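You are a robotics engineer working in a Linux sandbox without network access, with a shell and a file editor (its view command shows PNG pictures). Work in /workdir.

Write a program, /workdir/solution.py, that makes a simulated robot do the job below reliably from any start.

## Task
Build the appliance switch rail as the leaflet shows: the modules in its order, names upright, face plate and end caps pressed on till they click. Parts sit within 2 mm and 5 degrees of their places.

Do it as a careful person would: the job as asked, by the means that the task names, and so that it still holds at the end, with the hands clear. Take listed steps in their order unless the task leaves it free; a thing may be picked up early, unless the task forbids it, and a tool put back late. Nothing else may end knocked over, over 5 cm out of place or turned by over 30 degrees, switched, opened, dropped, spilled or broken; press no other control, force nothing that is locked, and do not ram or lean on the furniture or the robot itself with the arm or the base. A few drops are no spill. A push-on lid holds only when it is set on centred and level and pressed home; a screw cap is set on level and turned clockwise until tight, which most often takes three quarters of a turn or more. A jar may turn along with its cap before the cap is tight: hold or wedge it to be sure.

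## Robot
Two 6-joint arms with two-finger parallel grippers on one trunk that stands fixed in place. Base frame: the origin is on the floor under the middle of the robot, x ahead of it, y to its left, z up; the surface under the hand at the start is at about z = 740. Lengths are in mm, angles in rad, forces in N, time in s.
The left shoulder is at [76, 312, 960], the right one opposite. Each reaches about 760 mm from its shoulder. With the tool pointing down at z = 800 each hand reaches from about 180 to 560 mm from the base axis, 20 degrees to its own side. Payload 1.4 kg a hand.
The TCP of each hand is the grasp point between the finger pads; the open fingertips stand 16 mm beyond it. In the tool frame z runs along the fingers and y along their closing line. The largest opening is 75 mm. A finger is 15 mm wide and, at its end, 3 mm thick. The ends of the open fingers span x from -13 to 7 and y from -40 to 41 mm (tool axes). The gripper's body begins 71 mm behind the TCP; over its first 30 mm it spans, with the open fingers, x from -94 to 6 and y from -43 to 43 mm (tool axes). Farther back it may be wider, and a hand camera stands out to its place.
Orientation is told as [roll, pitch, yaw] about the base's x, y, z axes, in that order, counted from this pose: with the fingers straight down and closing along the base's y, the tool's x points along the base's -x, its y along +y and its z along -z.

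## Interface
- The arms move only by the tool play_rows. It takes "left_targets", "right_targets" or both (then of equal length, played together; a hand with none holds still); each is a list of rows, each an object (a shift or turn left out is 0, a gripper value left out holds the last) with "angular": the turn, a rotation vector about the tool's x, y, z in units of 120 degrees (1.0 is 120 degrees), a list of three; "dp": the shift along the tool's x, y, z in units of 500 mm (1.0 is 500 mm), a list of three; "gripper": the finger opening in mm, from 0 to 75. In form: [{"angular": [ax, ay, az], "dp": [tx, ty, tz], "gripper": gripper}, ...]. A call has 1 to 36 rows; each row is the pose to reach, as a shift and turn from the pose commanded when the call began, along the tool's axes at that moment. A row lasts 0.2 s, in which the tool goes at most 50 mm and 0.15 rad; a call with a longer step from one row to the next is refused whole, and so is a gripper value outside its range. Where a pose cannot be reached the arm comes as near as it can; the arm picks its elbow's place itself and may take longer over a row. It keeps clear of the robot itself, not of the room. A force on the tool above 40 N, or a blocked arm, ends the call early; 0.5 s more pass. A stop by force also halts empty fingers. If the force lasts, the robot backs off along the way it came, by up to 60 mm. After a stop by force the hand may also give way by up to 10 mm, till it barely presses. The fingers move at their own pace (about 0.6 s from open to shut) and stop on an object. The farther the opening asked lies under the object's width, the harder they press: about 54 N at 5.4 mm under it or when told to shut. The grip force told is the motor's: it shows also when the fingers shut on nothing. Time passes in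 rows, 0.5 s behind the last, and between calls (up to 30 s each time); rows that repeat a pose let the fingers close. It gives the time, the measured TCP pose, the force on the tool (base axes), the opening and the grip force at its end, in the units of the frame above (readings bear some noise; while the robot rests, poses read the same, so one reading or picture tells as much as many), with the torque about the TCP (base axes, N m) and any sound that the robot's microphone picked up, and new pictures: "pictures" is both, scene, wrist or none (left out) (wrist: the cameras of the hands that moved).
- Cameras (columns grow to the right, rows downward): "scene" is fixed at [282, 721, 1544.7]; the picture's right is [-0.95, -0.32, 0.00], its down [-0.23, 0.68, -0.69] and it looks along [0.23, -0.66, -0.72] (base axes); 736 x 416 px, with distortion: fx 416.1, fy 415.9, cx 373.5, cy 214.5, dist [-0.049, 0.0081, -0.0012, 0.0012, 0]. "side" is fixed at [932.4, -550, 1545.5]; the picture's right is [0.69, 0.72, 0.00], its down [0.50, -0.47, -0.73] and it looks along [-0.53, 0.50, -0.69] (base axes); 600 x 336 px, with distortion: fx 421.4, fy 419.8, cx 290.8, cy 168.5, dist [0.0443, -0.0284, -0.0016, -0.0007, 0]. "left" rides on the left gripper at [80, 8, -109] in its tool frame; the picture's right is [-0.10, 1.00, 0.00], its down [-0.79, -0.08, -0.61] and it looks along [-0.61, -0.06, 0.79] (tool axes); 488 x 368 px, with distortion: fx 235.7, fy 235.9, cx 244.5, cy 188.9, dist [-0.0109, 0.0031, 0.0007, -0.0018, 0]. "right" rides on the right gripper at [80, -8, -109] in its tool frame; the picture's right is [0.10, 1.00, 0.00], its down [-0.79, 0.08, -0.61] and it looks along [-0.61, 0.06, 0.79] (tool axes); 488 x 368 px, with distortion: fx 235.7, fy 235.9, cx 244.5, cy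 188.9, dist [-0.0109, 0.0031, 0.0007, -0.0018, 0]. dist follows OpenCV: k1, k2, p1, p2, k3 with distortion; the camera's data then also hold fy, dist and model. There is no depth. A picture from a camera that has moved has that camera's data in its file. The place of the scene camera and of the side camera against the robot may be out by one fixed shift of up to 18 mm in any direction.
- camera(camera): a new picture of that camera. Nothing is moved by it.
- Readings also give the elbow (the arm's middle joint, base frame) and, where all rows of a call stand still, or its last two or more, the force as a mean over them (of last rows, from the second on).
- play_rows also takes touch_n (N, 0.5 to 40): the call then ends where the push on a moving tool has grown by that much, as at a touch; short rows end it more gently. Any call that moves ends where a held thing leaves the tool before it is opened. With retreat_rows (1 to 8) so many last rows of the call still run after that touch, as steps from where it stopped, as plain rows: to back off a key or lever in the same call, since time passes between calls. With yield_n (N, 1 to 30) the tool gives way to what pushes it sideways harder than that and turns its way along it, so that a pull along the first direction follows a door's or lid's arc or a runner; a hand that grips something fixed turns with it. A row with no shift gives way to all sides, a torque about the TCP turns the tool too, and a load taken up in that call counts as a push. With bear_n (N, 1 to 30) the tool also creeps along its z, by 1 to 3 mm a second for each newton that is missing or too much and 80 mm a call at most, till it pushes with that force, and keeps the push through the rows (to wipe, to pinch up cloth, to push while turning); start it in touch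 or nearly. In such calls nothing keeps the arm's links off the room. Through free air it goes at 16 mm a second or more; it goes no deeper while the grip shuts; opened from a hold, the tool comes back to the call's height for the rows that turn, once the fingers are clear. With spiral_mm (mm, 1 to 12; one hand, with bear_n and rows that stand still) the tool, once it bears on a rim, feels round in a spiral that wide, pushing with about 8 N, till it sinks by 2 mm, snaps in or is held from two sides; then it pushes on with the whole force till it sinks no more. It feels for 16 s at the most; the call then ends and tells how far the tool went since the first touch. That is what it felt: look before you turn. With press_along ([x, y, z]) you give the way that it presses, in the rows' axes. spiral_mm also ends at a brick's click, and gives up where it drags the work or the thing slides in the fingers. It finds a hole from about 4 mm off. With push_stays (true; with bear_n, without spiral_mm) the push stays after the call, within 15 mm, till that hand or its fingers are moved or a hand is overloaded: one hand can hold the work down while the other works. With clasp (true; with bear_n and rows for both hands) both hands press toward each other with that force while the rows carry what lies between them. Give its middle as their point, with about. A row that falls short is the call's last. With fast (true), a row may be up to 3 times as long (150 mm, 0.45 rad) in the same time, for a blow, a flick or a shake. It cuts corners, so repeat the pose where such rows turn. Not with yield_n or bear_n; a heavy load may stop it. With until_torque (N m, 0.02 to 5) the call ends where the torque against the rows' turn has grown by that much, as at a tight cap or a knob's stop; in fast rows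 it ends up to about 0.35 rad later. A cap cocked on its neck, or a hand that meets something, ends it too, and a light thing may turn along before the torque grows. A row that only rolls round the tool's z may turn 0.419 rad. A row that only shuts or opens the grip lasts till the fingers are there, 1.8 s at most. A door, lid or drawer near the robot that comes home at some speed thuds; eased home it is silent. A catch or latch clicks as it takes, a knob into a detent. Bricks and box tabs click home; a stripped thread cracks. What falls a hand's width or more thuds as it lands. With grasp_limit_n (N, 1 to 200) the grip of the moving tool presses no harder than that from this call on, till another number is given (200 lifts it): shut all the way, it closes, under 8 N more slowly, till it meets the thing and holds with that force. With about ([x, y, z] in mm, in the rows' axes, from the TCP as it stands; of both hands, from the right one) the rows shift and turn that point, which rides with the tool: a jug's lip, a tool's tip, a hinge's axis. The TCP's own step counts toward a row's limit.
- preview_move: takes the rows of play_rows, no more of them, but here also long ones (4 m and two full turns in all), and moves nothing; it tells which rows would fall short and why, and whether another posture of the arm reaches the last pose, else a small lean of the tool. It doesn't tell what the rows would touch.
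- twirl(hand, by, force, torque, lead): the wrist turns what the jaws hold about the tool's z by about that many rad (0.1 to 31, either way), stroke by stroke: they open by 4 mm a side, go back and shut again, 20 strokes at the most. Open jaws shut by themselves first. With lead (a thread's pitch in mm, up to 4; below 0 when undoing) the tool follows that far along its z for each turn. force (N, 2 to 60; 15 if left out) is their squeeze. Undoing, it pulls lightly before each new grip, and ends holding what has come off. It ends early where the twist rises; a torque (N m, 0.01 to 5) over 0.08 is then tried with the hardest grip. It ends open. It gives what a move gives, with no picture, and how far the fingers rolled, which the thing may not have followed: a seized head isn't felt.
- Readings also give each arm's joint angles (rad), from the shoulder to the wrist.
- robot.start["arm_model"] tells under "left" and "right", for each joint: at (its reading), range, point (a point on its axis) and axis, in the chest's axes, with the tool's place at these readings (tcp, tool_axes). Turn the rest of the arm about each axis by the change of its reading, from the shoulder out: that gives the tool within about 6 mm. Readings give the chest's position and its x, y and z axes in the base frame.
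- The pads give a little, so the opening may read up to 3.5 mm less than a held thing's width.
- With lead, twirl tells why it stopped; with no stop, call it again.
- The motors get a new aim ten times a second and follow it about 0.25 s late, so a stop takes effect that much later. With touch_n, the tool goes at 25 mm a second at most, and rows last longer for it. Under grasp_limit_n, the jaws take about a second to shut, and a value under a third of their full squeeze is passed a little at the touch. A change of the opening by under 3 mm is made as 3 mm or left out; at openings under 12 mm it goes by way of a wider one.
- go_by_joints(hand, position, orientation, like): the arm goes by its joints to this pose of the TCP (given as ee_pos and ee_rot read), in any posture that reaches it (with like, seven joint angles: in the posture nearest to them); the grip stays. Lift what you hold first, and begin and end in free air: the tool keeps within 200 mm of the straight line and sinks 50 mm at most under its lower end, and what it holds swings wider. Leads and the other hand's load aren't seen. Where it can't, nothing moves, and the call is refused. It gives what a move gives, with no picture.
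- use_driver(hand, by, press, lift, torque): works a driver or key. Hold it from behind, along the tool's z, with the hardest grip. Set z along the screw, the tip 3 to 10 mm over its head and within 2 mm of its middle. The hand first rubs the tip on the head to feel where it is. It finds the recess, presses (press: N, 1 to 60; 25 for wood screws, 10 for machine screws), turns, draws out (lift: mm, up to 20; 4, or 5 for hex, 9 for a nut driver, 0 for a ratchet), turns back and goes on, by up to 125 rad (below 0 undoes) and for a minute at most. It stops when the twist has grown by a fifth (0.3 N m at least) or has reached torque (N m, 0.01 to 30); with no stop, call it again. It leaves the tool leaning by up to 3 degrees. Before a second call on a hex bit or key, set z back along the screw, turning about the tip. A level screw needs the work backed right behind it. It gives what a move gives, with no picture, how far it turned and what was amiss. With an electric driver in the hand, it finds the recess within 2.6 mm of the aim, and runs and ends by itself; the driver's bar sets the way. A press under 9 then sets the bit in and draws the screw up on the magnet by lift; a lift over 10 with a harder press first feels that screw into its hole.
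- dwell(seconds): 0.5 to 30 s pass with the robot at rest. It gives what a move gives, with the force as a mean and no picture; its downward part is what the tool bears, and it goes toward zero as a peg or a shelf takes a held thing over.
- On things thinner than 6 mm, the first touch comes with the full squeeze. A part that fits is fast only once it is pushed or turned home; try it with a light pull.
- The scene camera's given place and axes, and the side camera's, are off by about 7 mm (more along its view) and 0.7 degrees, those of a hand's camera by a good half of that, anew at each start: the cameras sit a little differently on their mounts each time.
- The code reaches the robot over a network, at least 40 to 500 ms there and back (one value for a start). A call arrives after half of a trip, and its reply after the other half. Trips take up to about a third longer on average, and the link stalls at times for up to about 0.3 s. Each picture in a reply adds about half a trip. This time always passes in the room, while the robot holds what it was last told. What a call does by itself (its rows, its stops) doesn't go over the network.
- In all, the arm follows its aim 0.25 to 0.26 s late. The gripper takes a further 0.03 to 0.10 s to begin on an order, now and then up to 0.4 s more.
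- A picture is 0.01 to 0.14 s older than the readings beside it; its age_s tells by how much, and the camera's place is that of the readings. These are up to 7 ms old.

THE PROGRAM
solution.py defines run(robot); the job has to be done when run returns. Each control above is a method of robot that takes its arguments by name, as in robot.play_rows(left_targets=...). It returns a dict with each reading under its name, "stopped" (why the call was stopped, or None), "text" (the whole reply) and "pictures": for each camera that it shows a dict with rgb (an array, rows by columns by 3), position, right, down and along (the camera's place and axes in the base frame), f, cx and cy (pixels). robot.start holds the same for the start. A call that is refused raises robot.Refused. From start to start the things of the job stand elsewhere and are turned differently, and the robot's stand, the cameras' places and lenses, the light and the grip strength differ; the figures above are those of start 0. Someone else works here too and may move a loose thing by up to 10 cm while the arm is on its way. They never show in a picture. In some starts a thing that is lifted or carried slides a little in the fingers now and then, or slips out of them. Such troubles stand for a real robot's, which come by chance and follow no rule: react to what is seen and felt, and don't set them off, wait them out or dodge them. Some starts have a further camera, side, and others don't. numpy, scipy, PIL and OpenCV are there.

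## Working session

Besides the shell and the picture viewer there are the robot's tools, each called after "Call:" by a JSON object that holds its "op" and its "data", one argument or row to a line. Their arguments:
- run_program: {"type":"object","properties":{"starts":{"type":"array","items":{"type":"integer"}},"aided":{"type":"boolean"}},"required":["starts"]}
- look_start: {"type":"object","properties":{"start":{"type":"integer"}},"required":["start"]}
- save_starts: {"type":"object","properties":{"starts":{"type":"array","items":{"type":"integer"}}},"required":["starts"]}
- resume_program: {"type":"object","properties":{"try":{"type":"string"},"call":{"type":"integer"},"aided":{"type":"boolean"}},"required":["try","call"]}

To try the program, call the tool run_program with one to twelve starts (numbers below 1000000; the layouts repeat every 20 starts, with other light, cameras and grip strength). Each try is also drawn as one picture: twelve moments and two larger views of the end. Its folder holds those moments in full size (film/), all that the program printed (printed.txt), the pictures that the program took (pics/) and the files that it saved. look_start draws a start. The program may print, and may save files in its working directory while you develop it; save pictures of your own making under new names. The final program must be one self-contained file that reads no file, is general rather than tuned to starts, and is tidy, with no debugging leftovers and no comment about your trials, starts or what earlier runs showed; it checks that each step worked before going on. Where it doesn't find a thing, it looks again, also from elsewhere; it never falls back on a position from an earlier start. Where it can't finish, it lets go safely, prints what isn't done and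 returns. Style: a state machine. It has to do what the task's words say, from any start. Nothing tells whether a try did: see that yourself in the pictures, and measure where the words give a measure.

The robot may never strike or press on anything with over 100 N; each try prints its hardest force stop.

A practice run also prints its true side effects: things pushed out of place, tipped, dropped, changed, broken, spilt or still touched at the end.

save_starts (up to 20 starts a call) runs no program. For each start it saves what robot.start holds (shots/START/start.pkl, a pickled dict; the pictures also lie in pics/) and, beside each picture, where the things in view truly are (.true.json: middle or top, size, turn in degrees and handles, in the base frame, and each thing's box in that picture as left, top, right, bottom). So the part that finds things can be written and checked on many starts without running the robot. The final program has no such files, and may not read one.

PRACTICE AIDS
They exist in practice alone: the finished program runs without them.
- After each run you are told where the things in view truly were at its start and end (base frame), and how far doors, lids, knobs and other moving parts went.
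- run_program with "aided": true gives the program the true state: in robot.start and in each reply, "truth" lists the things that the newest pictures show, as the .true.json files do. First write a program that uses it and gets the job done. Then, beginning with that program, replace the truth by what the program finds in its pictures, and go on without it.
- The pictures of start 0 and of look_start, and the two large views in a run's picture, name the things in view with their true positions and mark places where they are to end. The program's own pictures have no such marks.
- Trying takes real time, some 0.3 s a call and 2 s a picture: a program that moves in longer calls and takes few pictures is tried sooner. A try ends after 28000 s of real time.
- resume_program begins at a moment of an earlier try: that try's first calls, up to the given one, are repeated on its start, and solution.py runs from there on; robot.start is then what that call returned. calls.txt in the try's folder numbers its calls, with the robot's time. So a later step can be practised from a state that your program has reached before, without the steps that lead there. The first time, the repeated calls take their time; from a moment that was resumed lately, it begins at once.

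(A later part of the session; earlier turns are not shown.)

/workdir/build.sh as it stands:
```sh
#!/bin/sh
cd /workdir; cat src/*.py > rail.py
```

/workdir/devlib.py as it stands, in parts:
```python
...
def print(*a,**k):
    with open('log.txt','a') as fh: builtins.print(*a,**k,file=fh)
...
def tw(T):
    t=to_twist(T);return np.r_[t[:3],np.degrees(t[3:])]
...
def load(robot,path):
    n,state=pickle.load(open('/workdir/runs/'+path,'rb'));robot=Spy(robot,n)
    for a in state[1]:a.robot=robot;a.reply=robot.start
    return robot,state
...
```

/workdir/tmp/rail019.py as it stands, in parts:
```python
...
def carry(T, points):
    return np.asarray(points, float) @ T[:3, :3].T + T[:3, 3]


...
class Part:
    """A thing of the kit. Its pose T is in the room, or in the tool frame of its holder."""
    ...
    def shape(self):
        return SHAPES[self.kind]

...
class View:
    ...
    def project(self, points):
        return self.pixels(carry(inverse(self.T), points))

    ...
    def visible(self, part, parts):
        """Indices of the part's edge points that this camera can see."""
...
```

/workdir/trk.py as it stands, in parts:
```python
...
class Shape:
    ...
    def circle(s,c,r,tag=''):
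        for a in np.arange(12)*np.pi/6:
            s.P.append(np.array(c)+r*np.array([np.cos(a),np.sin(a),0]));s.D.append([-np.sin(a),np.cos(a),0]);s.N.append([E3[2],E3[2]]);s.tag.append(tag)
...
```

```bash
cd /workdir && cat src/i_job.py; cat devlib.py dev_solution.py rep.py
```

```text
# --------------------------------------------------------------------------- the job

FIT = {"grid": fit_grid, "module": fit_module, "plate": fit_plate, "cap": fit_cap}
SEAT_Z = {"grid": TROUGH_HIGH - GRID_SINK, "module": TROUGH_HIGH - GRID_SINK + GRID_HIGH - MODULE_SINK,
          "plate": TROUGH_HIGH, "cap": TROUGH_HIGH - PIN_LONG}
# For each kind, long ones first: the least match that counts as found, and the height of its rack on the board.
FINDING = {"trough": (0.74, 0), "grid": (0.62, 8), "plate": (0.66, 8), "module": (0.46, 0), "cap": (0.75, 2)}
# Places of the TCP in the board's frame, y toward the arm's own side, and the hand's tilt in degrees.
VIEWPOINTS = [(-165, 250, 200, 24), (-150, 20, 175, 24), (-110, 300, 150, 22)]
MORE_VIEWPOINTS = [(-70, 340, 140, 24), (-120, 170, 150, 20), (-90, 0, 150, 28), (-200, 100, 170, 12), (-200, 330, 170, 12)]
LEAFLET_VIEWS = [("left", -20), ("right", -80), ("left", 40), ("left", -60), ("left", 100), ("right", -150), ("left", 170)]
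MOST_SETBACKS = 14


class GiveUp(Exception):
    """The job can't be finished."""


class Step:
    """A part of some kind and colour that belongs at y along the trough."""

    def __init__(self, kind, colour, y=0.0):
        self.kind, self.colour, self.y = kind, colour, y
        self.name = name_of(kind, colour)


class Job:
    """The state machine: each state is a method that returns the next state."""

    def __init__(self, robot):
        self.robot, self.belief = robot, Belief()
        self.arms = [Arm(robot, side, self.belief) for side in ("left", "right")]
        self.board = self.plan = self.trouble = self.gland = self.steps = None
        self.missing, self.fitted, self.last_seen = list(KIT), {}, None
        self.setbacks = 0

    def run(self):
        state = self.find_board
        while state:
            try:
                state = state()
            except (Trouble, self.robot.Refused) as trouble:
                print(f"Setback: {trouble}")
                self.trouble = trouble
                self.setbacks += 1
                state = self.recover if self.setbacks <= MOST_SETBACKS else self.give_up
            except GiveUp as reason:
                print(f"Giving up: {reason}")
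                state = self.give_up

    # ----- helpers

    def part(self, kind):
        return next(part for part in self.belief.parts if part.kind == kind)

    def others(self, part=None):
        return [other for other in self.belief.parts if other not in (part, self.board)]

    def seat(self, step):
        """Where the step's part belongs; modules and the face plate go by the grid once that is in."""
        base = self.part("trough").T
        if step.kind in ("module", "plate") and self.part("grid") in self.fitted:
            base = self.part("grid").T @ shift(z=-SEAT_Z["grid"])
        return base @ shift(0, step.y, SEAT_Z[step.kind])

    def park(self, arm):
        rest = shift(330, 330 * arm.sign, 960) @ pointing(0, 0)
        if gap(arm.tool, rest)[0] > 40:
            travel(arm, rest, 900)

    def use(self, arm):
        """Makes room for an arm."""
        if arm is not self.arm:
            self.park(self.arm)
        self.arm = arm
        arm.settle()
        return arm

    def look_from(self, arm, x, y, z, tilt):
        travel(self.use(arm), self.board.T @ shift(x, y, z) @ pointing(0, tilt), 880, grip=75)
        return arm.look()

    def discover(self, views, x, y, half, astray):
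        """Takes in the missing parts that the pictures show around a place in the board's frame."""
        for kind, (least, rack) in FINDING.items():
            if all(kind != wanted for wanted, _ in self.missing):
                continue
            found = []
            for view, height in product(views, {rack, 0, TABLE_Z - BOARD_Z} if astray else [rack]):
                high = 1.5 if height > 0 else 0.3
                for part in candidates(view, kind, np.eye(4), self.board.T @ shift(x, y, height), half, self.others(), high):
                    on_board = np.all(np.abs((inverse(self.board.T) @ part.T)[:2, 3]) < BOARD_HALF)
                    if part.match > least and on_board == (height >= 0):
                        found.append((part, high))
            for part, high in sorted(found, key=lambda entry: -entry[0].match):
                if (kind, part.colour) in self.missing and not any(overlap(part, other, -3) for other in self.others()):
                    self.missing.remove((kind, part.colour))
                    self.belief.enter(part, spread6(3.0, high, 0.2, np.degrees(2.5 / part.shape.radius)))
            if kind in LONG and any(kind == wanted for wanted, _ in self.missing):
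                break
        if self.gland is None and ("trough", "pale") not in self.missing:
            self.gland = gland_side(views, self.part("trough"))

    def lose(self, part):
        self.last_seen = (inverse(self.board.T) @ part.world)[:2, 3]
        if part.holder:
            part.T, part.holder.held, part.holder = part.world, None, None
        self.belief.forget(part)
        self.missing.append((part.kind, part.colour))

    def best_plan(self, step):
        """The best way to bring a fitting part to its seat, or else nearer to it."""
        parts = [part for part in self.others() if (part.kind, part.colour) == (step.kind, step.colour) and part not in self.fitted]
        seat = self.seat(step)
        plans = [plan for part in parts for plan in direct_plans(part, seat, self.arms, self.others(part))]
        plans = plans or [plan for part in parts for plan in relay_plans(part, seat, self.arms, self.others(part), self.board)]
        if not plans:
            raise GiveUp(f"no hand can get at the {step.name}")
        return max(plans, key=lambda plan: plan.merit)

    # ----- states

    def find_board(self):
        pictures = self.robot.start["pictures"]
        for name in ("scene", "side", "scene"):
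            if name in pictures:
                fit, T = find_board(View(pictures[name]))
                if fit > 0.35:
                    self.board = Part("board", T)
                    self.belief.anchor(self.board, self.arms, 14, 1.2)
                    return self.survey
                for arm in self.arms:
                    self.park(self.use(arm))
                pictures = {**pictures, **self.robot.camera(camera="scene")["pictures"]}
        raise GiveUp("the board with the kit isn't to be seen")

    def survey(self):
        views = [self.look_from(arm, x, y * arm.sign, z, tilt) for arm in self.arms[::-1] for x, y, z, tilt in VIEWPOINTS]
        self.discover(views, 0, 0, np.add(BOARD_HALF, 10), False)
        return self.choose

    def search(self):
        """Looks for what is missing: first around where it was, then all over."""
        if self.last_seen is not None:
            x, y = self.last_seen
            for dx, dy in ((-40, 0), (-70, 90), (-70, -90), (-130, 0)):
                arm = self.arms[int(y + dy < -30)]
                view = self.look_from(arm, np.clip(x + dx, -240, -50), np.clip(y + dy, -400, 400), 135, 14)
                self.discover([view], x, y, (170, 170), True)
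                if not self.missing:
                    return self.choose
        for x, y, z, tilt in MORE_VIEWPOINTS + VIEWPOINTS:
            views = [self.look_from(arm, x, y * arm.sign, z, tilt) for arm in self.arms]
            self.discover(views, -50, 0, np.add(BOARD_HALF, 100), True)
            if not self.missing:
                return self.choose
        raise GiveUp("can't find: " + ", ".join(name_of(*thing) for thing in self.missing))

    def read_leaflet(self):
        for side, y in LEAFLET_VIEWS:
            arm = self.use(self.arms[side == "right"])
            travel(arm, self.board.T @ shift(100, y, 130) @ pointing(0, 55), 880, grip=75)
            order = read_leaflet(arm.snap())
            if order:
                modules = [Step("module", colour, y * self.gland) for colour, y in zip(order, SLOT_Y)]
                modules.sort(key=lambda step: step.colour not in COLOURS)
                self.steps = [Step("grid", "dark"), *modules, Step("plate", "pale"), Step("cap", "dark", CAP_Y), Step("cap", "dark", -CAP_Y)]
                return self.choose
        raise GiveUp("the leaflet can't be read")

    def choose(self):
        if self.missing:
            return self.search
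        if self.steps is None:
            return self.read_leaflet
        if not self.steps:
            return self.inspect
        if not self.fitted:
            # Later the rail would be in the way of a far reach for the face plate.
            self.plan = self.best_plan(next(step for step in self.steps if step.kind == "plate"))
            if self.plan.spot is not None:
                return self.pick
        self.plan = self.best_plan(self.steps[0])
        return self.pick

    def pick(self):
        part, grasp = self.plan.part, self.plan.grasp
        arm = self.use(grasp.arm)
        view = approach(arm, part, grasp)
        if part.kind == "module":
            if colour_of(view, part, self.belief.parts) in set(COLOURS) - {part.colour}:
                raise Lost(part)
            if part.colour in COLOURS and upside_down(view, Part("module", part.T @ turn(Z, 90 - 90 * self.gland))):
                part.T = part.T @ turn(Z, 180)
                self.belief.enter(part, spread6(1.5, 0.3, 0.2, 2))
                return self.choose
        take(arm, part, grasp)
        return self.fit if self.plan.spot is None else self.put_aside

    def put_aside(self):
        set_down(self.arm, self.plan.spot, self.plan.grasp.opening)
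        return self.choose

    def fit(self):
        arm, step, part = self.arm, self.steps[0], self.plan.part
        FIT[step.kind](arm, lambda: self.seat(step), np.sign(step.y))
        arm.look(touching=True)
        off = to_twist(inverse(self.seat(step)) @ part.world)
        if not arm.clicked and (off[2] > (4.5 if step.kind == "cap" else 3) or np.linalg.norm(off[:2]) > 4):
            raise Trouble(f"the {step.name} didn't go in")
        return self.press if step.kind in ("plate", "cap") else self.release

    def press(self):
        if not self.arm.clicked:
            press_home(self.arm)
        if not self.arm.clicked:
            raise Trouble(f"the {self.steps[0].name} didn't click")
        return self.release

    def release(self):
        step, part, grasp = self.steps.pop(0), self.plan.part, self.plan.grasp
        for other in [self.part("trough"), *self.fitted]:
            self.belief.loosen(other, spread6(0.5, 0, 0, 0.1))
        self.fitted[part] = step
        let_go(self.arm, 42 if part.kind == "module" else grasp.opening, self.seat(step))
        return self.choose

    def inspect(self):
        self.look_from(self.arm, *np.multiply(VIEWPOINTS[1], (1, self.arm.sign, 1, 1)))
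        for part, step in self.fitted.items():
            distance, angle = gap(part.T, self.seat(step))
            if distance > 2 or angle > 5 or part.seen > 20 and part.match < FAINT_MATCH:
                print(f"The {step.name} may not sit right.")
        self.park(self.arm)
        print("The rail is built.")

    def recover(self):
        """Backs away from what went wrong and takes the work up again."""
        arm, part = self.arm, self.arm.held
        if part and arm.clicked:
            return self.release
        if part and arm.opening < self.plan.grasp.width - 6:
            self.lose(part)
        elif isinstance(self.trouble, Lost) and not part:
            self.lose(self.trouble.part)
        self.trouble = None
        if not arm.held and self.plan:
            arm.grip(self.plan.grasp.opening)
        if arm.tool[2, 3] < 870:
            back_off(arm, 40)
        arm.settle()
        if arm.held:
            self.belief.loosen(part, in_grip(part, 0.3, 3.0, 0.5, 5.0))
            arm.look()
            return self.fit if self.plan.spot is None else self.put_aside
        return self.choose if self.gland else self.survey

    def give_up(self):
        """Stands a held part on the table, clears the hands and tells what is left."""
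        for arm in self.arms:
            try:
                if arm.held:
                    spot = self.board.T @ shift(-BOARD_HALF[0] - 53, 0, TABLE_Z - BOARD_Z)
                    set_down(arm, spot, self.plan.grasp.opening)
                self.park(arm)
            except (Trouble, self.robot.Refused) as trouble:
                print(f"The {arm.side} hand isn't clear: {trouble}")
        print("Not done: " + (", ".join(step.name for step in self.steps) if self.steps else "the whole rail"))


def run(robot):
    Job(robot).run()
import pickle,os,time,numpy as np,cv2
from rail import *
import rail,builtins
def print(*a,**k):
    with open('log.txt','a') as fh: builtins.print(*a,**k,file=fh)
if os.getcwd()=='/workdir': print=builtins.print
np.set_printoptions(precision=1,suppress=True,linewidth=200)
def overlay(view,parts,sc=2):
    im=cv2.resize(cv2.cvtColor((255*(view.rgb/255.)**.7).astype(np.uint8),cv2.COLOR_RGB2BGR),None,fx=sc,fy=sc,interpolation=cv2.INTER_CUBIC)
    for b in parts:
        i=view.visible(b,parts)
        if not len(i):continue
        for u in view.project(carry(b.world,b.shape.points[i])):cv2.circle(im,tuple(np.round(((u+.5)*sc-.5)*16).astype(int)),10,(255,0,255) if b.holder else (0,255,0),-1,cv2.LINE_AA,4)
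    return cv2.rotate(im,cv2.ROTATE_180)
def truth_world(B):
    P={}
    def add(n,k,x,y,z,cov):
        P[n]=Part(k,shift(x,y,z));B.enter(P[n],cov)
    add('board','board',568,45,752,spread6(1,.1,.01,.1))
    add('trough','trough',484,45,752,spread6(1,.2,.05,.2));add('grid','grid',571,45,760,spread6(1,.3,.1,.3));add('plate','plate',656,45,760,spread6(1,.3,.1,.3))
    for n,x,y in[('red',493,-225),('fuse1',493,250),('blue',568,415),('fuse2',493,380),('yellow',493,315),('fuse3',568,-325),('green',493,-160),('fuse4',493,-290)]:add(n,'module',x,y,752,spread6(1,.2,.2,1))
    add('capL','cap',493,445,754,spread6(1,.5,.5,1));add('capR','cap',493,-355,754,spread6(1,.5,.5,1))
    return P
def tw(T):
    t=to_twist(T);return np.r_[t[:3],np.degrees(t[3:])]
class Spy:
    """wraps the robot: counts calls, prints sounds"""
    def __init__(s,robot,n=0): s._r=robot;s.start=robot.start;s.Refused=robot.Refused;s.n=n;s.last=robot.start;s.truth={};pickle.dump(dict(robot.start),open('start.pkl','wb'))
    def __getattr__(s,k):
        if k.startswith('_'): raise AttributeError(k)
        f=getattr(s._r,k)
        def g(**kw):
            r=f(**kw);s.n+=1;s.last=r
            with open('replies.pkl','ab') as fh: pickle.dump((s.n,k,kw,{a:b for a,b in r.items() if a!='pictures'}),fh)
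            for t in r.get('truth') or []:
                s.truth[t['name']]=t
            for line in r['text'].split('\n'):
                if 'sound' in line or 'click' in line or 'thud' in line or 'heard' in line: print('   [call',s.n,']',line[:200])
            if r['stopped']:print('   [call',s.n,'] STOPPED',r['stopped'])
            return r
        return g
def save(name,state,arms):
    rb=arms[0].robot;keep=[a.reply for a in arms]
    for a in arms:a.robot=None;a.reply=None
    pickle.dump((rb.n,state),open(f'ck_{name}.pkl','wb'));print('CHECKPOINT',name,'after call',rb.n)
    for a,k in zip(arms,keep):a.robot=rb;a.reply=k
_look=Arm.look
def look(self,*a,**k):
    before=self.tool.copy();t=time.process_time();view=_look(self,*a,**k);n=self.robot.n
    parts=[p for p in self.belief.parts if p.holder in(None,self)]
    print(f'look {n} {self.side} corr',tw(inverse(before)@self.tool),' '.join(f'{p.name.split()[0] if p.kind=="module" else p.kind}:{p.seen}/{p.match:.2f}' for p in parts if p.seen>15),f'cpu {time.process_time()-t:.1f}')
    cv2.imwrite(f'o{n:03d}.jpg',overlay(view,parts),[cv2.IMWRITE_JPEG_QUALITY,88])
    return view
Arm.look=look
def replies(run):
    out=[];fh=open(f'/workdir/runs/{run}/replies.pkl','rb')
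    while True:
        try:out.append(pickle.load(fh))
        except EOFError:return out
def load(robot,path):
    n,state=pickle.load(open('/workdir/runs/'+path,'rb'));robot=Spy(robot,n)
    for a in state[1]:a.robot=robot;a.reply=robot.start
    return robot,state
def tr_(robot,name,near=None):
    ts=[t for t in robot.last.get('truth') or [] if name in t['name']]
    if near is not None and ts: ts=[min(ts,key=lambda t:np.linalg.norm(np.array(t['centre'])-near))]
    return [(t['centre'],t['yaw']+90,t['tilt'],t['foot_top_z']) for t in ts]
class Replay:
    """plays back the replies of a run, whatever is asked"""
    class Refused(Exception):pass
    def __init__(s,run):
        import glob,json
        s.log=replies(run);s.n=0;s.last=None
        s.start=pickle.load(open('/workdir/runs/%s/start.pkl'%run if os.path.exists('/workdir/runs/%s/start.pkl'%run) else '/workdir/shots/%s/start.pkl'%run.split('start')[1],'rb'))
        s.pics=[f for f in sorted(glob.glob(f'/workdir/runs/{run}/pics/*.png'),key=lambda f:int(f.split('/')[-1].split('_')[0])) if '/000_' not in f]
    def __getattr__(s,k):
        if k.startswith('_'): raise AttributeError(k)
        def g(**kw):
            import json
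            n,name,kw0,r=s.log[s.n];s.n+=1;assert name==k,(name,k,n)
            if k=='camera':
                f=s.pics.pop(0);d=json.load(open(f[:-3]+'json'));d['rgb']=cv2.imread(f)[...,::-1].copy();r=dict(r,pictures={kw['camera']:d})
            return r
        return g

class DevJob(Job):
    first='find_board'
    def find_board(s):
        return Job.find_board(s) if s.first=='find_board' else getattr(s,s.first)
def _wrap(name):
    f=getattr(Job,name)
    def g(s):
        rb=s.robot;t=time.process_time()
        if name=='choose' and rb.n:
            keep=[a.reply for a in s.arms];s.robot=None
            for a in s.arms:a.robot=a.reply=None
            tr,s.trouble=s.trouble,None
            pickle.dump((rb.n,s),open(f'ck{rb.n:03d}.pkl','wb'));s.robot=rb;s.trouble=tr
            for a,k in zip(s.arms,keep):a.robot=rb;a.reply=k
        print(f'## {name} call {rb.n} t={rb.last.get("time_s")}', s.steps[0].name if s.steps else '')
        if name=='recover':print('   TROUBLE',s.trouble)
        if name in('release','press','recover') and s.arm.held and s.steps:print('   off',tw(inverse(s.seat(s.steps[0]))@s.arm.held.world),'clicked',s.arm.clicked,'open',s.arm.opening)
        r=f(s)
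        if name=='choose' and r==s.pick:
            p=s.plan;print(f'   plan {p.part.name} {p.grasp.arm.side} merit {p.merit:.2f} cost {p.grasp.cost:.3f} at',tw(inverse(s.board.T)@p.part.T)+(568,45,752,0,0,0),'' if p.spot is None else tw(inverse(s.board.T)@p.spot)+(568,45,752,0,0,0),f'cpu {time.process_time()-t:.1f}')
        if name in('survey','search'):print('   missing',s.missing,'gland',s.gland,[(p.name,(tw(inverse(s.board.T)@p.T)+(568,45,752,0,0,0))[[0,1,2,5]].round().tolist(),round(float(p.match),2)) for p in s.others() if p not in s.fitted],f'cpu {time.process_time()-t:.1f}')
        return r
    g.__name__=name;return g
for _n in'survey search read_leaflet choose pick put_aside fit press release inspect recover give_up'.split():setattr(DevJob,_n,_wrap(_n))
def dev_run(robot,ck=None):
    if ck:
        n,job=pickle.load(open('/workdir/runs/'+ck,'rb'));robot=Spy(robot,n);job.robot=robot;job.first='choose'
        for a in job.arms:a.robot=robot;a.reply=robot.start
    else:job=DevJob(Spy(robot))
    job.run()
import sys;sys.path.insert(0,'/workdir')
from devlib import *
def run(robot): dev_run(robot)
"""replays a run with the code that made it; collects looks and moves"""
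import sys,importlib.util
RUN,code=sys.argv[1:3]
spec=importlib.util.spec_from_file_location('rail',code);m=importlib.util.module_from_spec(spec);sys.modules['rail']=m;spec.loader.exec_module(m)
from devlib import *
import devlib
looks=[];moves=[]
rb=Replay(RUN)
def look(self,*a,**k):
    before=self.tool.copy();view=devlib._look(self,*a,**k)
    parts=[(id(p),p.kind,p.colour,p.world.copy(),p.T.copy() if p.holder else None,job.fitted[p].y if p in job.fitted else None,p.seen,p.match) for p in self.belief.parts if p.holder in(None,self)]
    import copy;view0,view=view,copy.copy(view);view.maps=view.image=None
    looks.append(dict(n=rb.n,side=self.side,view=view,parts=parts,touching=k.get('touching'),step=job.steps[0].y if job.steps else None,before=before,tool=self.tool.copy(),q=self.q,load=self.load,mount=self.mount))
    return view0
Arm.look=look
_f=Arm.follow
def follow(self,poses,forces=None,grip=None,**o):
    q0,sag,lag,o0,ad=self.q.copy(),self.sag.copy(),self.lag.copy(),self.ordered.copy(),self.adrift
    _f(self,poses,forces,grip,**o)
    moves.append(dict(n=rb.n,side=self.side,q0=q0,o0=o0,q=self.q.copy(),ordered=self.ordered.copy(),sag=sag,lag=lag,free=forces is None,adrift=ad,goal=poses[-1],tool=self.tool.copy(),want=self.joints_for(poses[-1],self.links)[0],held=self.held and self.held.kind,rows=len(poses)))
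Arm.follow=follow
job=Job(rb)
try:job.run()
except AssertionError as e:print('diverged',e)
pickle.dump((looks,moves),open(f'tmp/rep_{RUN}.pkl','wb'));print(RUN,len(looks),rb.n,len(rb.log))
```

```bash
cd /workdir && ./build.sh && cp rail.py solution.py && cat a2.py a3.py | head -80
```

```text
from devlib import *
import glob
np.set_printoptions(precision=1,suppress=True,linewidth=200)
for f in sorted(glob.glob('tmp/rep_019*')):
    looks,moves=pickle.load(open(f,'rb'))
    for side in('left','right'):
        M=[m for m in moves if m['side']==side and m['free'] and not m['adrift']]
        e=np.array([gap(m['goal'],m['tool'])[0] for m in M]);d=np.array([m['want']-m['q'] for m in M])*1e3
        print(f[-7:-4],side[0],len(M),'err p50/90/max',np.percentile(e,[50,90,100]),'rms',np.sqrt((d**2).mean(0)),'lag',M[-1]['lag']*1e3,'sag',M[-1]['sag']*1e3)
def show(run,a,b):
    looks,moves=pickle.load(open(f'tmp/rep_019_start{run}.pkl','rb'))
    for m in moves:
        if a<=m['n']<=b:print(run,m['n'],'err',m['goal'][:3,3]-m['tool'][:3,3],'dq',(m['q']-m['q0'])*1e3,'dord',(m['ordered']-m['o0'])*1e3,'stretch',(m['ordered']-m['q'])*1e3,'miss',(m['want']-m['q'])*1e3)
show(100,63,75);show(100,262,269);show(104,19,26);show(104,77,83)
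from devlib import *
import glob
np.set_printoptions(precision=2,suppress=True,linewidth=200)
M=[]
for f in sorted(glob.glob('tmp/rep_019*')):
    looks,moves=pickle.load(open(f,'rb'))
    for m in moves:m['run']=f[-7:-4]
    M+=[m for m in moves if m['free'] and not m['adrift']]
S=np.array([m['ordered']-m['q'] for m in M])*1e3;dq=np.array([m['q']-m['q0'] for m in M])*1e3;S0=np.array([m['o0']-m['q0'] for m in M])*1e3
do=np.array([m['ordered']-m['o0'] for m in M])*1e3
small=np.abs(dq).max(1)<150
print(small.sum(),np.corrcoef(S[small].T))
import matplotlib;matplotlib.use('Agg');import matplotlib.pyplot as plt
fig,ax=plt.subplots(2,4,figsize=(15,7.5))
for j in range(4):
    ax[0,j].scatter((do+S0)[small,j],dq[small,j],s=6,c=S[small,1],cmap='coolwarm');ax[0,j].plot([-60,60],[-60,60],'k',lw=.5);ax[0,j].set_xlim(-60,60);ax[0,j].set_ylim(-60,60);ax[0,j].grid()
    ax[1,j].scatter(dq[small,j],S[small,j],s=6,c=S0[small,j],cmap='coolwarm');ax[1,j].grid()
plt.tight_layout();plt.savefig('v/a.jpg',dpi=85)
```

Call:
{"op": "run_program", "data": {
  "starts": [205,206]
}}

```text
start 205: the program ran to its end; ended at 585 s after 298 calls; force stops 0; side effects: none; picture: runs/020_start205/film.png
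truly, at the start (base frame, mm): module grid middle [571.0, 45.0, 768.0], turned -90.0 degrees; red hob module middle [493.0, -225.0, 774.0], turned -90.0 degrees; white fuse module middle [493.0, 250.0, 774.0], turned -90.0 degrees; blue fridge module middle [568.0, 415.0, 774.0], turned -90.0 degrees; white fuse module middle [493.0, 380.0, 774.0], turned -90.0 degrees; yellow hood module middle [493.0, 315.0, 774.0], turned -90.0 degrees; white fuse module middle [568.0, -325.0, 774.0], turned -90.0 degrees; green washer module middle [493.0, -160.0, 774.0], turned -90.0 degrees; white fuse module middle [493.0, -290.0, 774.0], turned -90.0 degrees; face plate middle [656.0, 45.0, 767.0], turned -90.0 degrees; end cap middle [493.0, 445.0, 766.0], turned -90.0 degrees; end cap middle [493.0, -355.0, 766.0], turned -90.0 degrees; aluminium trough middle [484.0, 56.0, 769.0], turned -90.0 degrees; switch kit board middle [568.0, 45.0, 751.0], turned -90.0 degrees
truly, at the end (base frame, mm): module grid middle [484.0, 45.0, 786.0], turned -90.0 degrees; red hob module middle [484.0, 143.0, 788.0], turned -90.0 degrees; white fuse module middle [483.0, 59.0, 788.0], turned -90.0 degrees; blue fridge module middle [483.0, 87.0, 788.0], turned -90.0 degrees; white fuse module middle [484.0, 115.0, 788.0], turned -90.0 degrees; yellow hood module middle [483.0, 31.0, 788.0], turned -90.0 degrees; white fuse module middle [484.0, -53.0, 788.0], turned -90.0 degrees; green washer module middle [483.0, -25.0, 788.0], turned -90.0 degrees; white fuse module middle [483.0, 3.0, 788.0], turned -90.0 degrees; face plate middle [483.0, 45.0, 793.0], turned -90.0 degrees; end cap middle [483.0, 183.0, 790.0], turned -91.0 degrees; end cap middle [484.0, -93.0, 790.0], turned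 -90.0 degrees; aluminium trough middle [483.0, 56.0, 769.0], turned -90.0 degrees; switch kit board middle [568.0, 45.0, 751.0], turned -90.0 degrees
truly, parts that move: laser bracket slides from 0 (shut) to 160 (open) mm: -0 at the start, -0 to -0 on the way, -0 at the end; laser pole crank turns from 0 (shut) to 2880 (open) degrees: -0 at the start, -0 to -0 on the way, -0 at the end
Setback: the end cap didn't go in
Setback: the end cap didn't go in
The yellow module may not sit right.
The green module may not sit right.
The fuse may not sit right.
The rail is built.

start 206: the program ran to its end; ended at 544 s after 306 calls; force stops 0; side effects: none; picture: runs/020_start206/film.png
truly, at the start (base frame, mm): module grid middle [571.0, 45.0, 768.0], turned -90.0 degrees; red hob module middle [493.0, -225.0, 774.0], turned -90.0 degrees; white fuse module middle [493.0, 250.0, 774.0], turned -90.0 degrees; blue fridge module middle [568.0, 415.0, 774.0], turned -90.0 degrees; white fuse module middle [493.0, 380.0, 774.0], turned -90.0 degrees; yellow hood module middle [493.0, 315.0, 774.0], turned -90.0 degrees; white fuse module middle [568.0, -325.0, 774.0], turned -90.0 degrees; green washer module middle [493.0, -160.0, 774.0], turned -90.0 degrees; white fuse module middle [493.0, -290.0, 774.0], turned -90.0 degrees; face plate middle [656.0, 45.0, 767.0], turned -90.0 degrees; end cap middle [493.0, 445.0, 766.0], turned -90.0 degrees; end cap middle [493.0, -355.0, 766.0], turned -90.0 degrees; aluminium trough middle [484.0, 56.0, 769.0], turned -90.0 degrees; switch kit board middle [568.0, 45.0, 751.0], turned -90.0 degrees
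truly, at the end (base frame, mm): module grid middle [484.0, 45.0, 786.0], turned -90.0 degrees; red hob module middle [483.0, 143.0, 788.0], turned -90.0 degrees; white fuse module middle [483.0, 59.0, 788.0], turned -90.0 degrees; blue fridge module middle [483.0, 87.0, 788.0], turned -90.0 degrees; white fuse module middle [483.0, 115.0, 788.0], turned -90.0 degrees; yellow hood module middle [483.0, 31.0, 788.0], turned -90.0 degrees; white fuse module middle [483.0, -53.0, 788.0], turned -90.0 degrees; green washer module middle [483.0, -25.0, 788.0], turned -90.0 degrees; white fuse module middle [483.0, 3.0, 788.0], turned -90.0 degrees; face plate middle [483.0, 45.0, 793.0], turned -90.0 degrees; end cap middle [483.0, 183.0, 790.0], turned -90.0 degrees; end cap middle [483.0, -93.0, 790.0], turned -90.0 degrees; aluminium trough middle [483.0, 56.0, 769.0], turned -90.0 degrees; switch kit board middle [568.0, 45.0, 751.0], turned -90.0 degrees
truly, parts that move: laser bracket slides from 0 (shut) to 160 (open) mm: -0 at the start, -0 to -0 on the way, -0 at the end; laser pole crank turns from 0 (shut) to 2880 (open) degrees: -0 at the start, -0 to -0 on the way, -0 at the end
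Setback: the fuse didn't go in
Setback: the end cap didn't go in
The rail is built.
```

View /workdir/runs/020_start205/film.png

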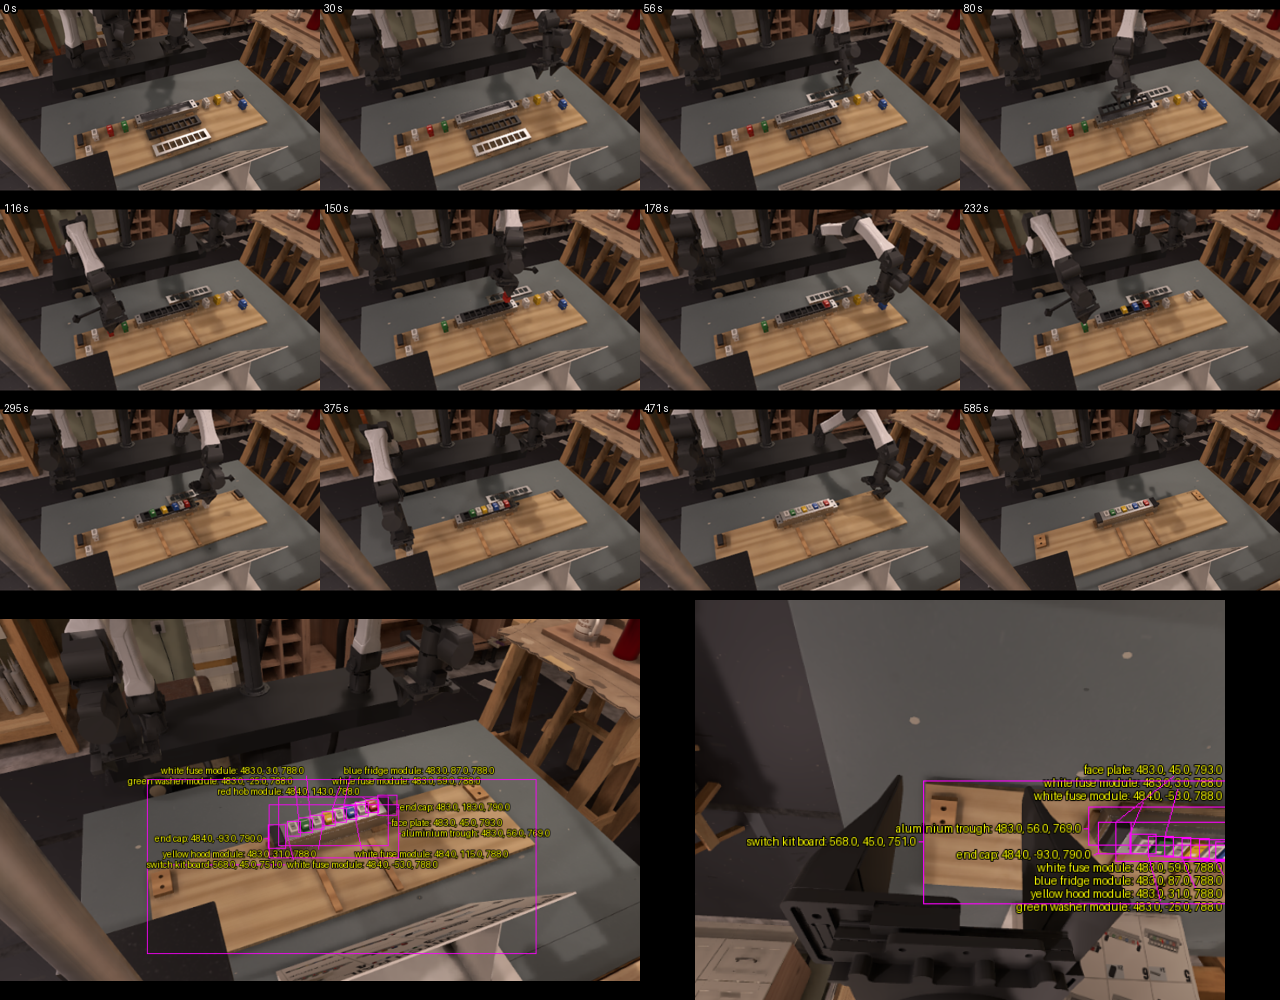

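```bash
cd /workdir; ls runs/020_start205 runs/020_start205/film; cat shots/0/pics/*scene.true.json | python3 -c "
import json,sys
d=json.load(sys.stdin)
for t in (d if isinstance(d,list) else d.get('things',d)): print(t)
" | cut -c1-330
```

```text
runs/020_start205:
calls.txt
film
film.png
pics
printed.txt
solution.py

runs/020_start205/film:
00_0s.png
01_30s.png
02_56s.png
03_80s.png
04_116s.png
05_150s.png
06_178s.png
07_232s.png
08_295s.png
09_375s.png
10_471s.png
11_585s.png
{'name': 'module grid', 'centre': [571.0, 45.0, 768.0], 'size': [250.0, 47.0, 16.0], 'yaw': -90.0, 'tilt': 0, 'foot_top_z': [760.0, 776.0], 'box': [320, 179, 372, 254]}
{'name': 'red hob module', 'centre': [493.0, -225.0, 774.0], 'size': [26.0, 42.0, 44.0], 'yaw': -90.0, 'tilt': 0, 'foot_top_z': [752.0, 796.0], 'box': [397, 148, 413, 165]}
{'name': 'white fuse module', 'centre': [493.0, 250.0, 774.0], 'size': [26.0, 42.0, 44.0], 'yaw': -90.0, 'tilt': 0, 'foot_top_z': [752.0, 796.0], 'box': [336, 272, 359, 295]}
{'name': 'blue fridge module', 'centre': [568.0, 415.0, 774.0], 'size': [26.0, 42.0, 44.0], 'yaw': -90.0, 'tilt': 0, 'foot_top_z': [752.0, 796.0], 'box': [270, 327, 295, 351]}
{'name': 'white fuse module', 'centre': [493.0, 380.0, 774.0], 'size': [26.0, 42.0, 44.0], 'yaw': -90.0, 'tilt': 0, 'foot_top_z': [752.0, 796.0], 'box': [312, 323, 336, 347]}
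{'name': 'yellow hood module', 'centre': [493.0, 315.0, 774.0], 'size': [26.0, 42.0, 44.0], 'yaw': -90.0, 'tilt': 0, 'foot_top_z': [752.0, 796.0], 'box': [325, 297, 348, 320]}
{'name': 'white fuse module', 'centre': [568.0, -325.0, 774.0], 'size': [26.0, 42.0, 44.0], 'yaw': -90.0, 'tilt': 0, 'foot_top_z': [752.0, 796.0], 'box': [382, 124, 398, 141]}
{'name': 'green washer module', 'centre': [493.0, -160.0, 774.0], 'size': [26.0, 42.0, 44.0], 'yaw': -90.0, 'tilt': 0, 'foot_top_z': [752.0, 796.0], 'box': [390, 161, 407, 179]}
{'name': 'white fuse module', 'centre': [493.0, -290.0, 774.0], 'size': [26.0, 42.0, 44.0], 'yaw': -90.0, 'tilt': 0, 'foot_top_z': [752.0, 796.0], 'box': [403, 135, 418, 152]}
{'name': 'face plate', 'centre': [656.0, 45.0, 767.0], 'size': [250.0, 54.0, 14.0], 'yaw': -90.0, 'tilt': 0, 'foot_top_z': [760.0, 774.0], 'box': [286, 173, 344, 246]}
{'name': 'end cap', 'centre': [493.0, 445.0, 766.0], 'size': [24.0, 54.0, 25.0], 'yaw': -90.0, 'tilt': 0, 'foot_top_z': [754.0, 779.0], 'box': [297, 355, 327, 376]}
{'name': 'end cap', 'centre': [493.0, -355.0, 766.0], 'size': [24.0, 54.0, 25.0], 'yaw': -90.0, 'tilt': 0, 'foot_top_z': [754.0, 779.0], 'box': [406, 127, 425, 138]}
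```

```bash
cd /workdir && cat > c1.py <<'E'
from devlib import *
import sys
def crop(L,kind,T=None,sc=6,pad=14,draw=True):
    v=L['view'];P=[(Part(k,w,c),held) for _,k,c,w,held,*_ in L['parts']]
    parts=[p for p,_ in P];p=[p for p,h in P if h is not None][0]
    if T is not None:p.T=T
    uv=v.project(carry(p.world,p.shape.points));lo=np.maximum(uv.min(0)-pad,0).astype(int);hi=(uv.max(0)+pad).astype(int)
    im=(255*(v.rgb/255.)**.55).astype(np.uint8)[lo[1]:hi[1],lo[0]:hi[0],::-1]
    im=cv2.resize(im,None,fx=sc,fy=sc,interpolation=cv2.INTER_CUBIC)
    if draw:
        i=v.visible(p,parts)
        for u in uv[i]:cv2.circle(im,tuple(np.round(((u-lo+.5)*sc-.5)*16).astype(int)),14,(255,0,255),-1,cv2.LINE_AA,4)
    return cv2.rotate(im,cv2.ROTATE_180)
def sheet(ims,cols,path):
    h=max(i.shape[0] for i in ims);w=max(i.shape[1] for i in ims)
    ims=[np.pad(i,((0,h-i.shape[0]),(0,w-i.shape[1]),(0,0))) for i in ims]
    while len(ims)%cols:ims.append(0*ims[0])
    cv2.imwrite(path,np.vstack([np.hstack(ims[k:k+cols]) for k in range(0,len(ims),cols)]),[cv2.IMWRITE_JPEG_QUALITY,90])
if __name__=='__main__':
    looks,moves=pickle.load(open('tmp/rep_019_start101.pkl','rb'))
    ims=[]
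    for L in looks:
        h=[p for p in L['parts'] if p[4] is not None]
        if h and h[0][1]=='cap':
            print(L['n'],L['side'],L['touching'],tw(h[0][4])[:3],h[0][6:])
            ims.append(crop(L,'cap',sc=4))
    sheet([ims[0],ims[1],ims[-2],ims[-1]],2,'v/a.jpg')
E
python3 c1.py
```

```text
259 left None [ 2.5 -0.  31.5] (77, np.float64(0.948051948051948))
261 left None [ 2.6 -0.  31.6] (77, np.float64(0.961038961038961))
263 left None [ 2.6 -0.  31.7] (77, np.float64(0.961038961038961))
265 left True [ 2.6 -0.  31.8] (77, np.float64(0.987012987012987))
280 right None [ 3.4  0.  30.9] (74, np.float64(0.9864864864864865))
282 right None [ 3.1  0.1 31.2] (74, np.float64(1.0))
284 right None [ 2.9  0.1 31.4] (74, np.float64(0.972972972972973))
286 right None [ 2.8  0.1 31.5] (74, np.float64(0.9459459459459459))
288 right True [ 2.6  0.1 31.8] (74, np.float64(0.9864864864864865))
290 right None [ 5.3  0.  28.9] (73, np.float64(0.8767123287671232))
292 right None [ 5.9  0.1 28.6] (73, np.float64(0.9315068493150684))
294 right None [ 6.   0.2 28.4] (73, np.float64(0.9178082191780822))
296 right None [ 6.2  0.2 28.2] (73, np.float64(0.9726027397260274))
298 right None [ 6.2  0.3 28.2] (73, np.float64(0.9863013698630136))
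300 right True [ 6.2  0.3 28.1] (73, np.float64(0.8356164383561644))
```

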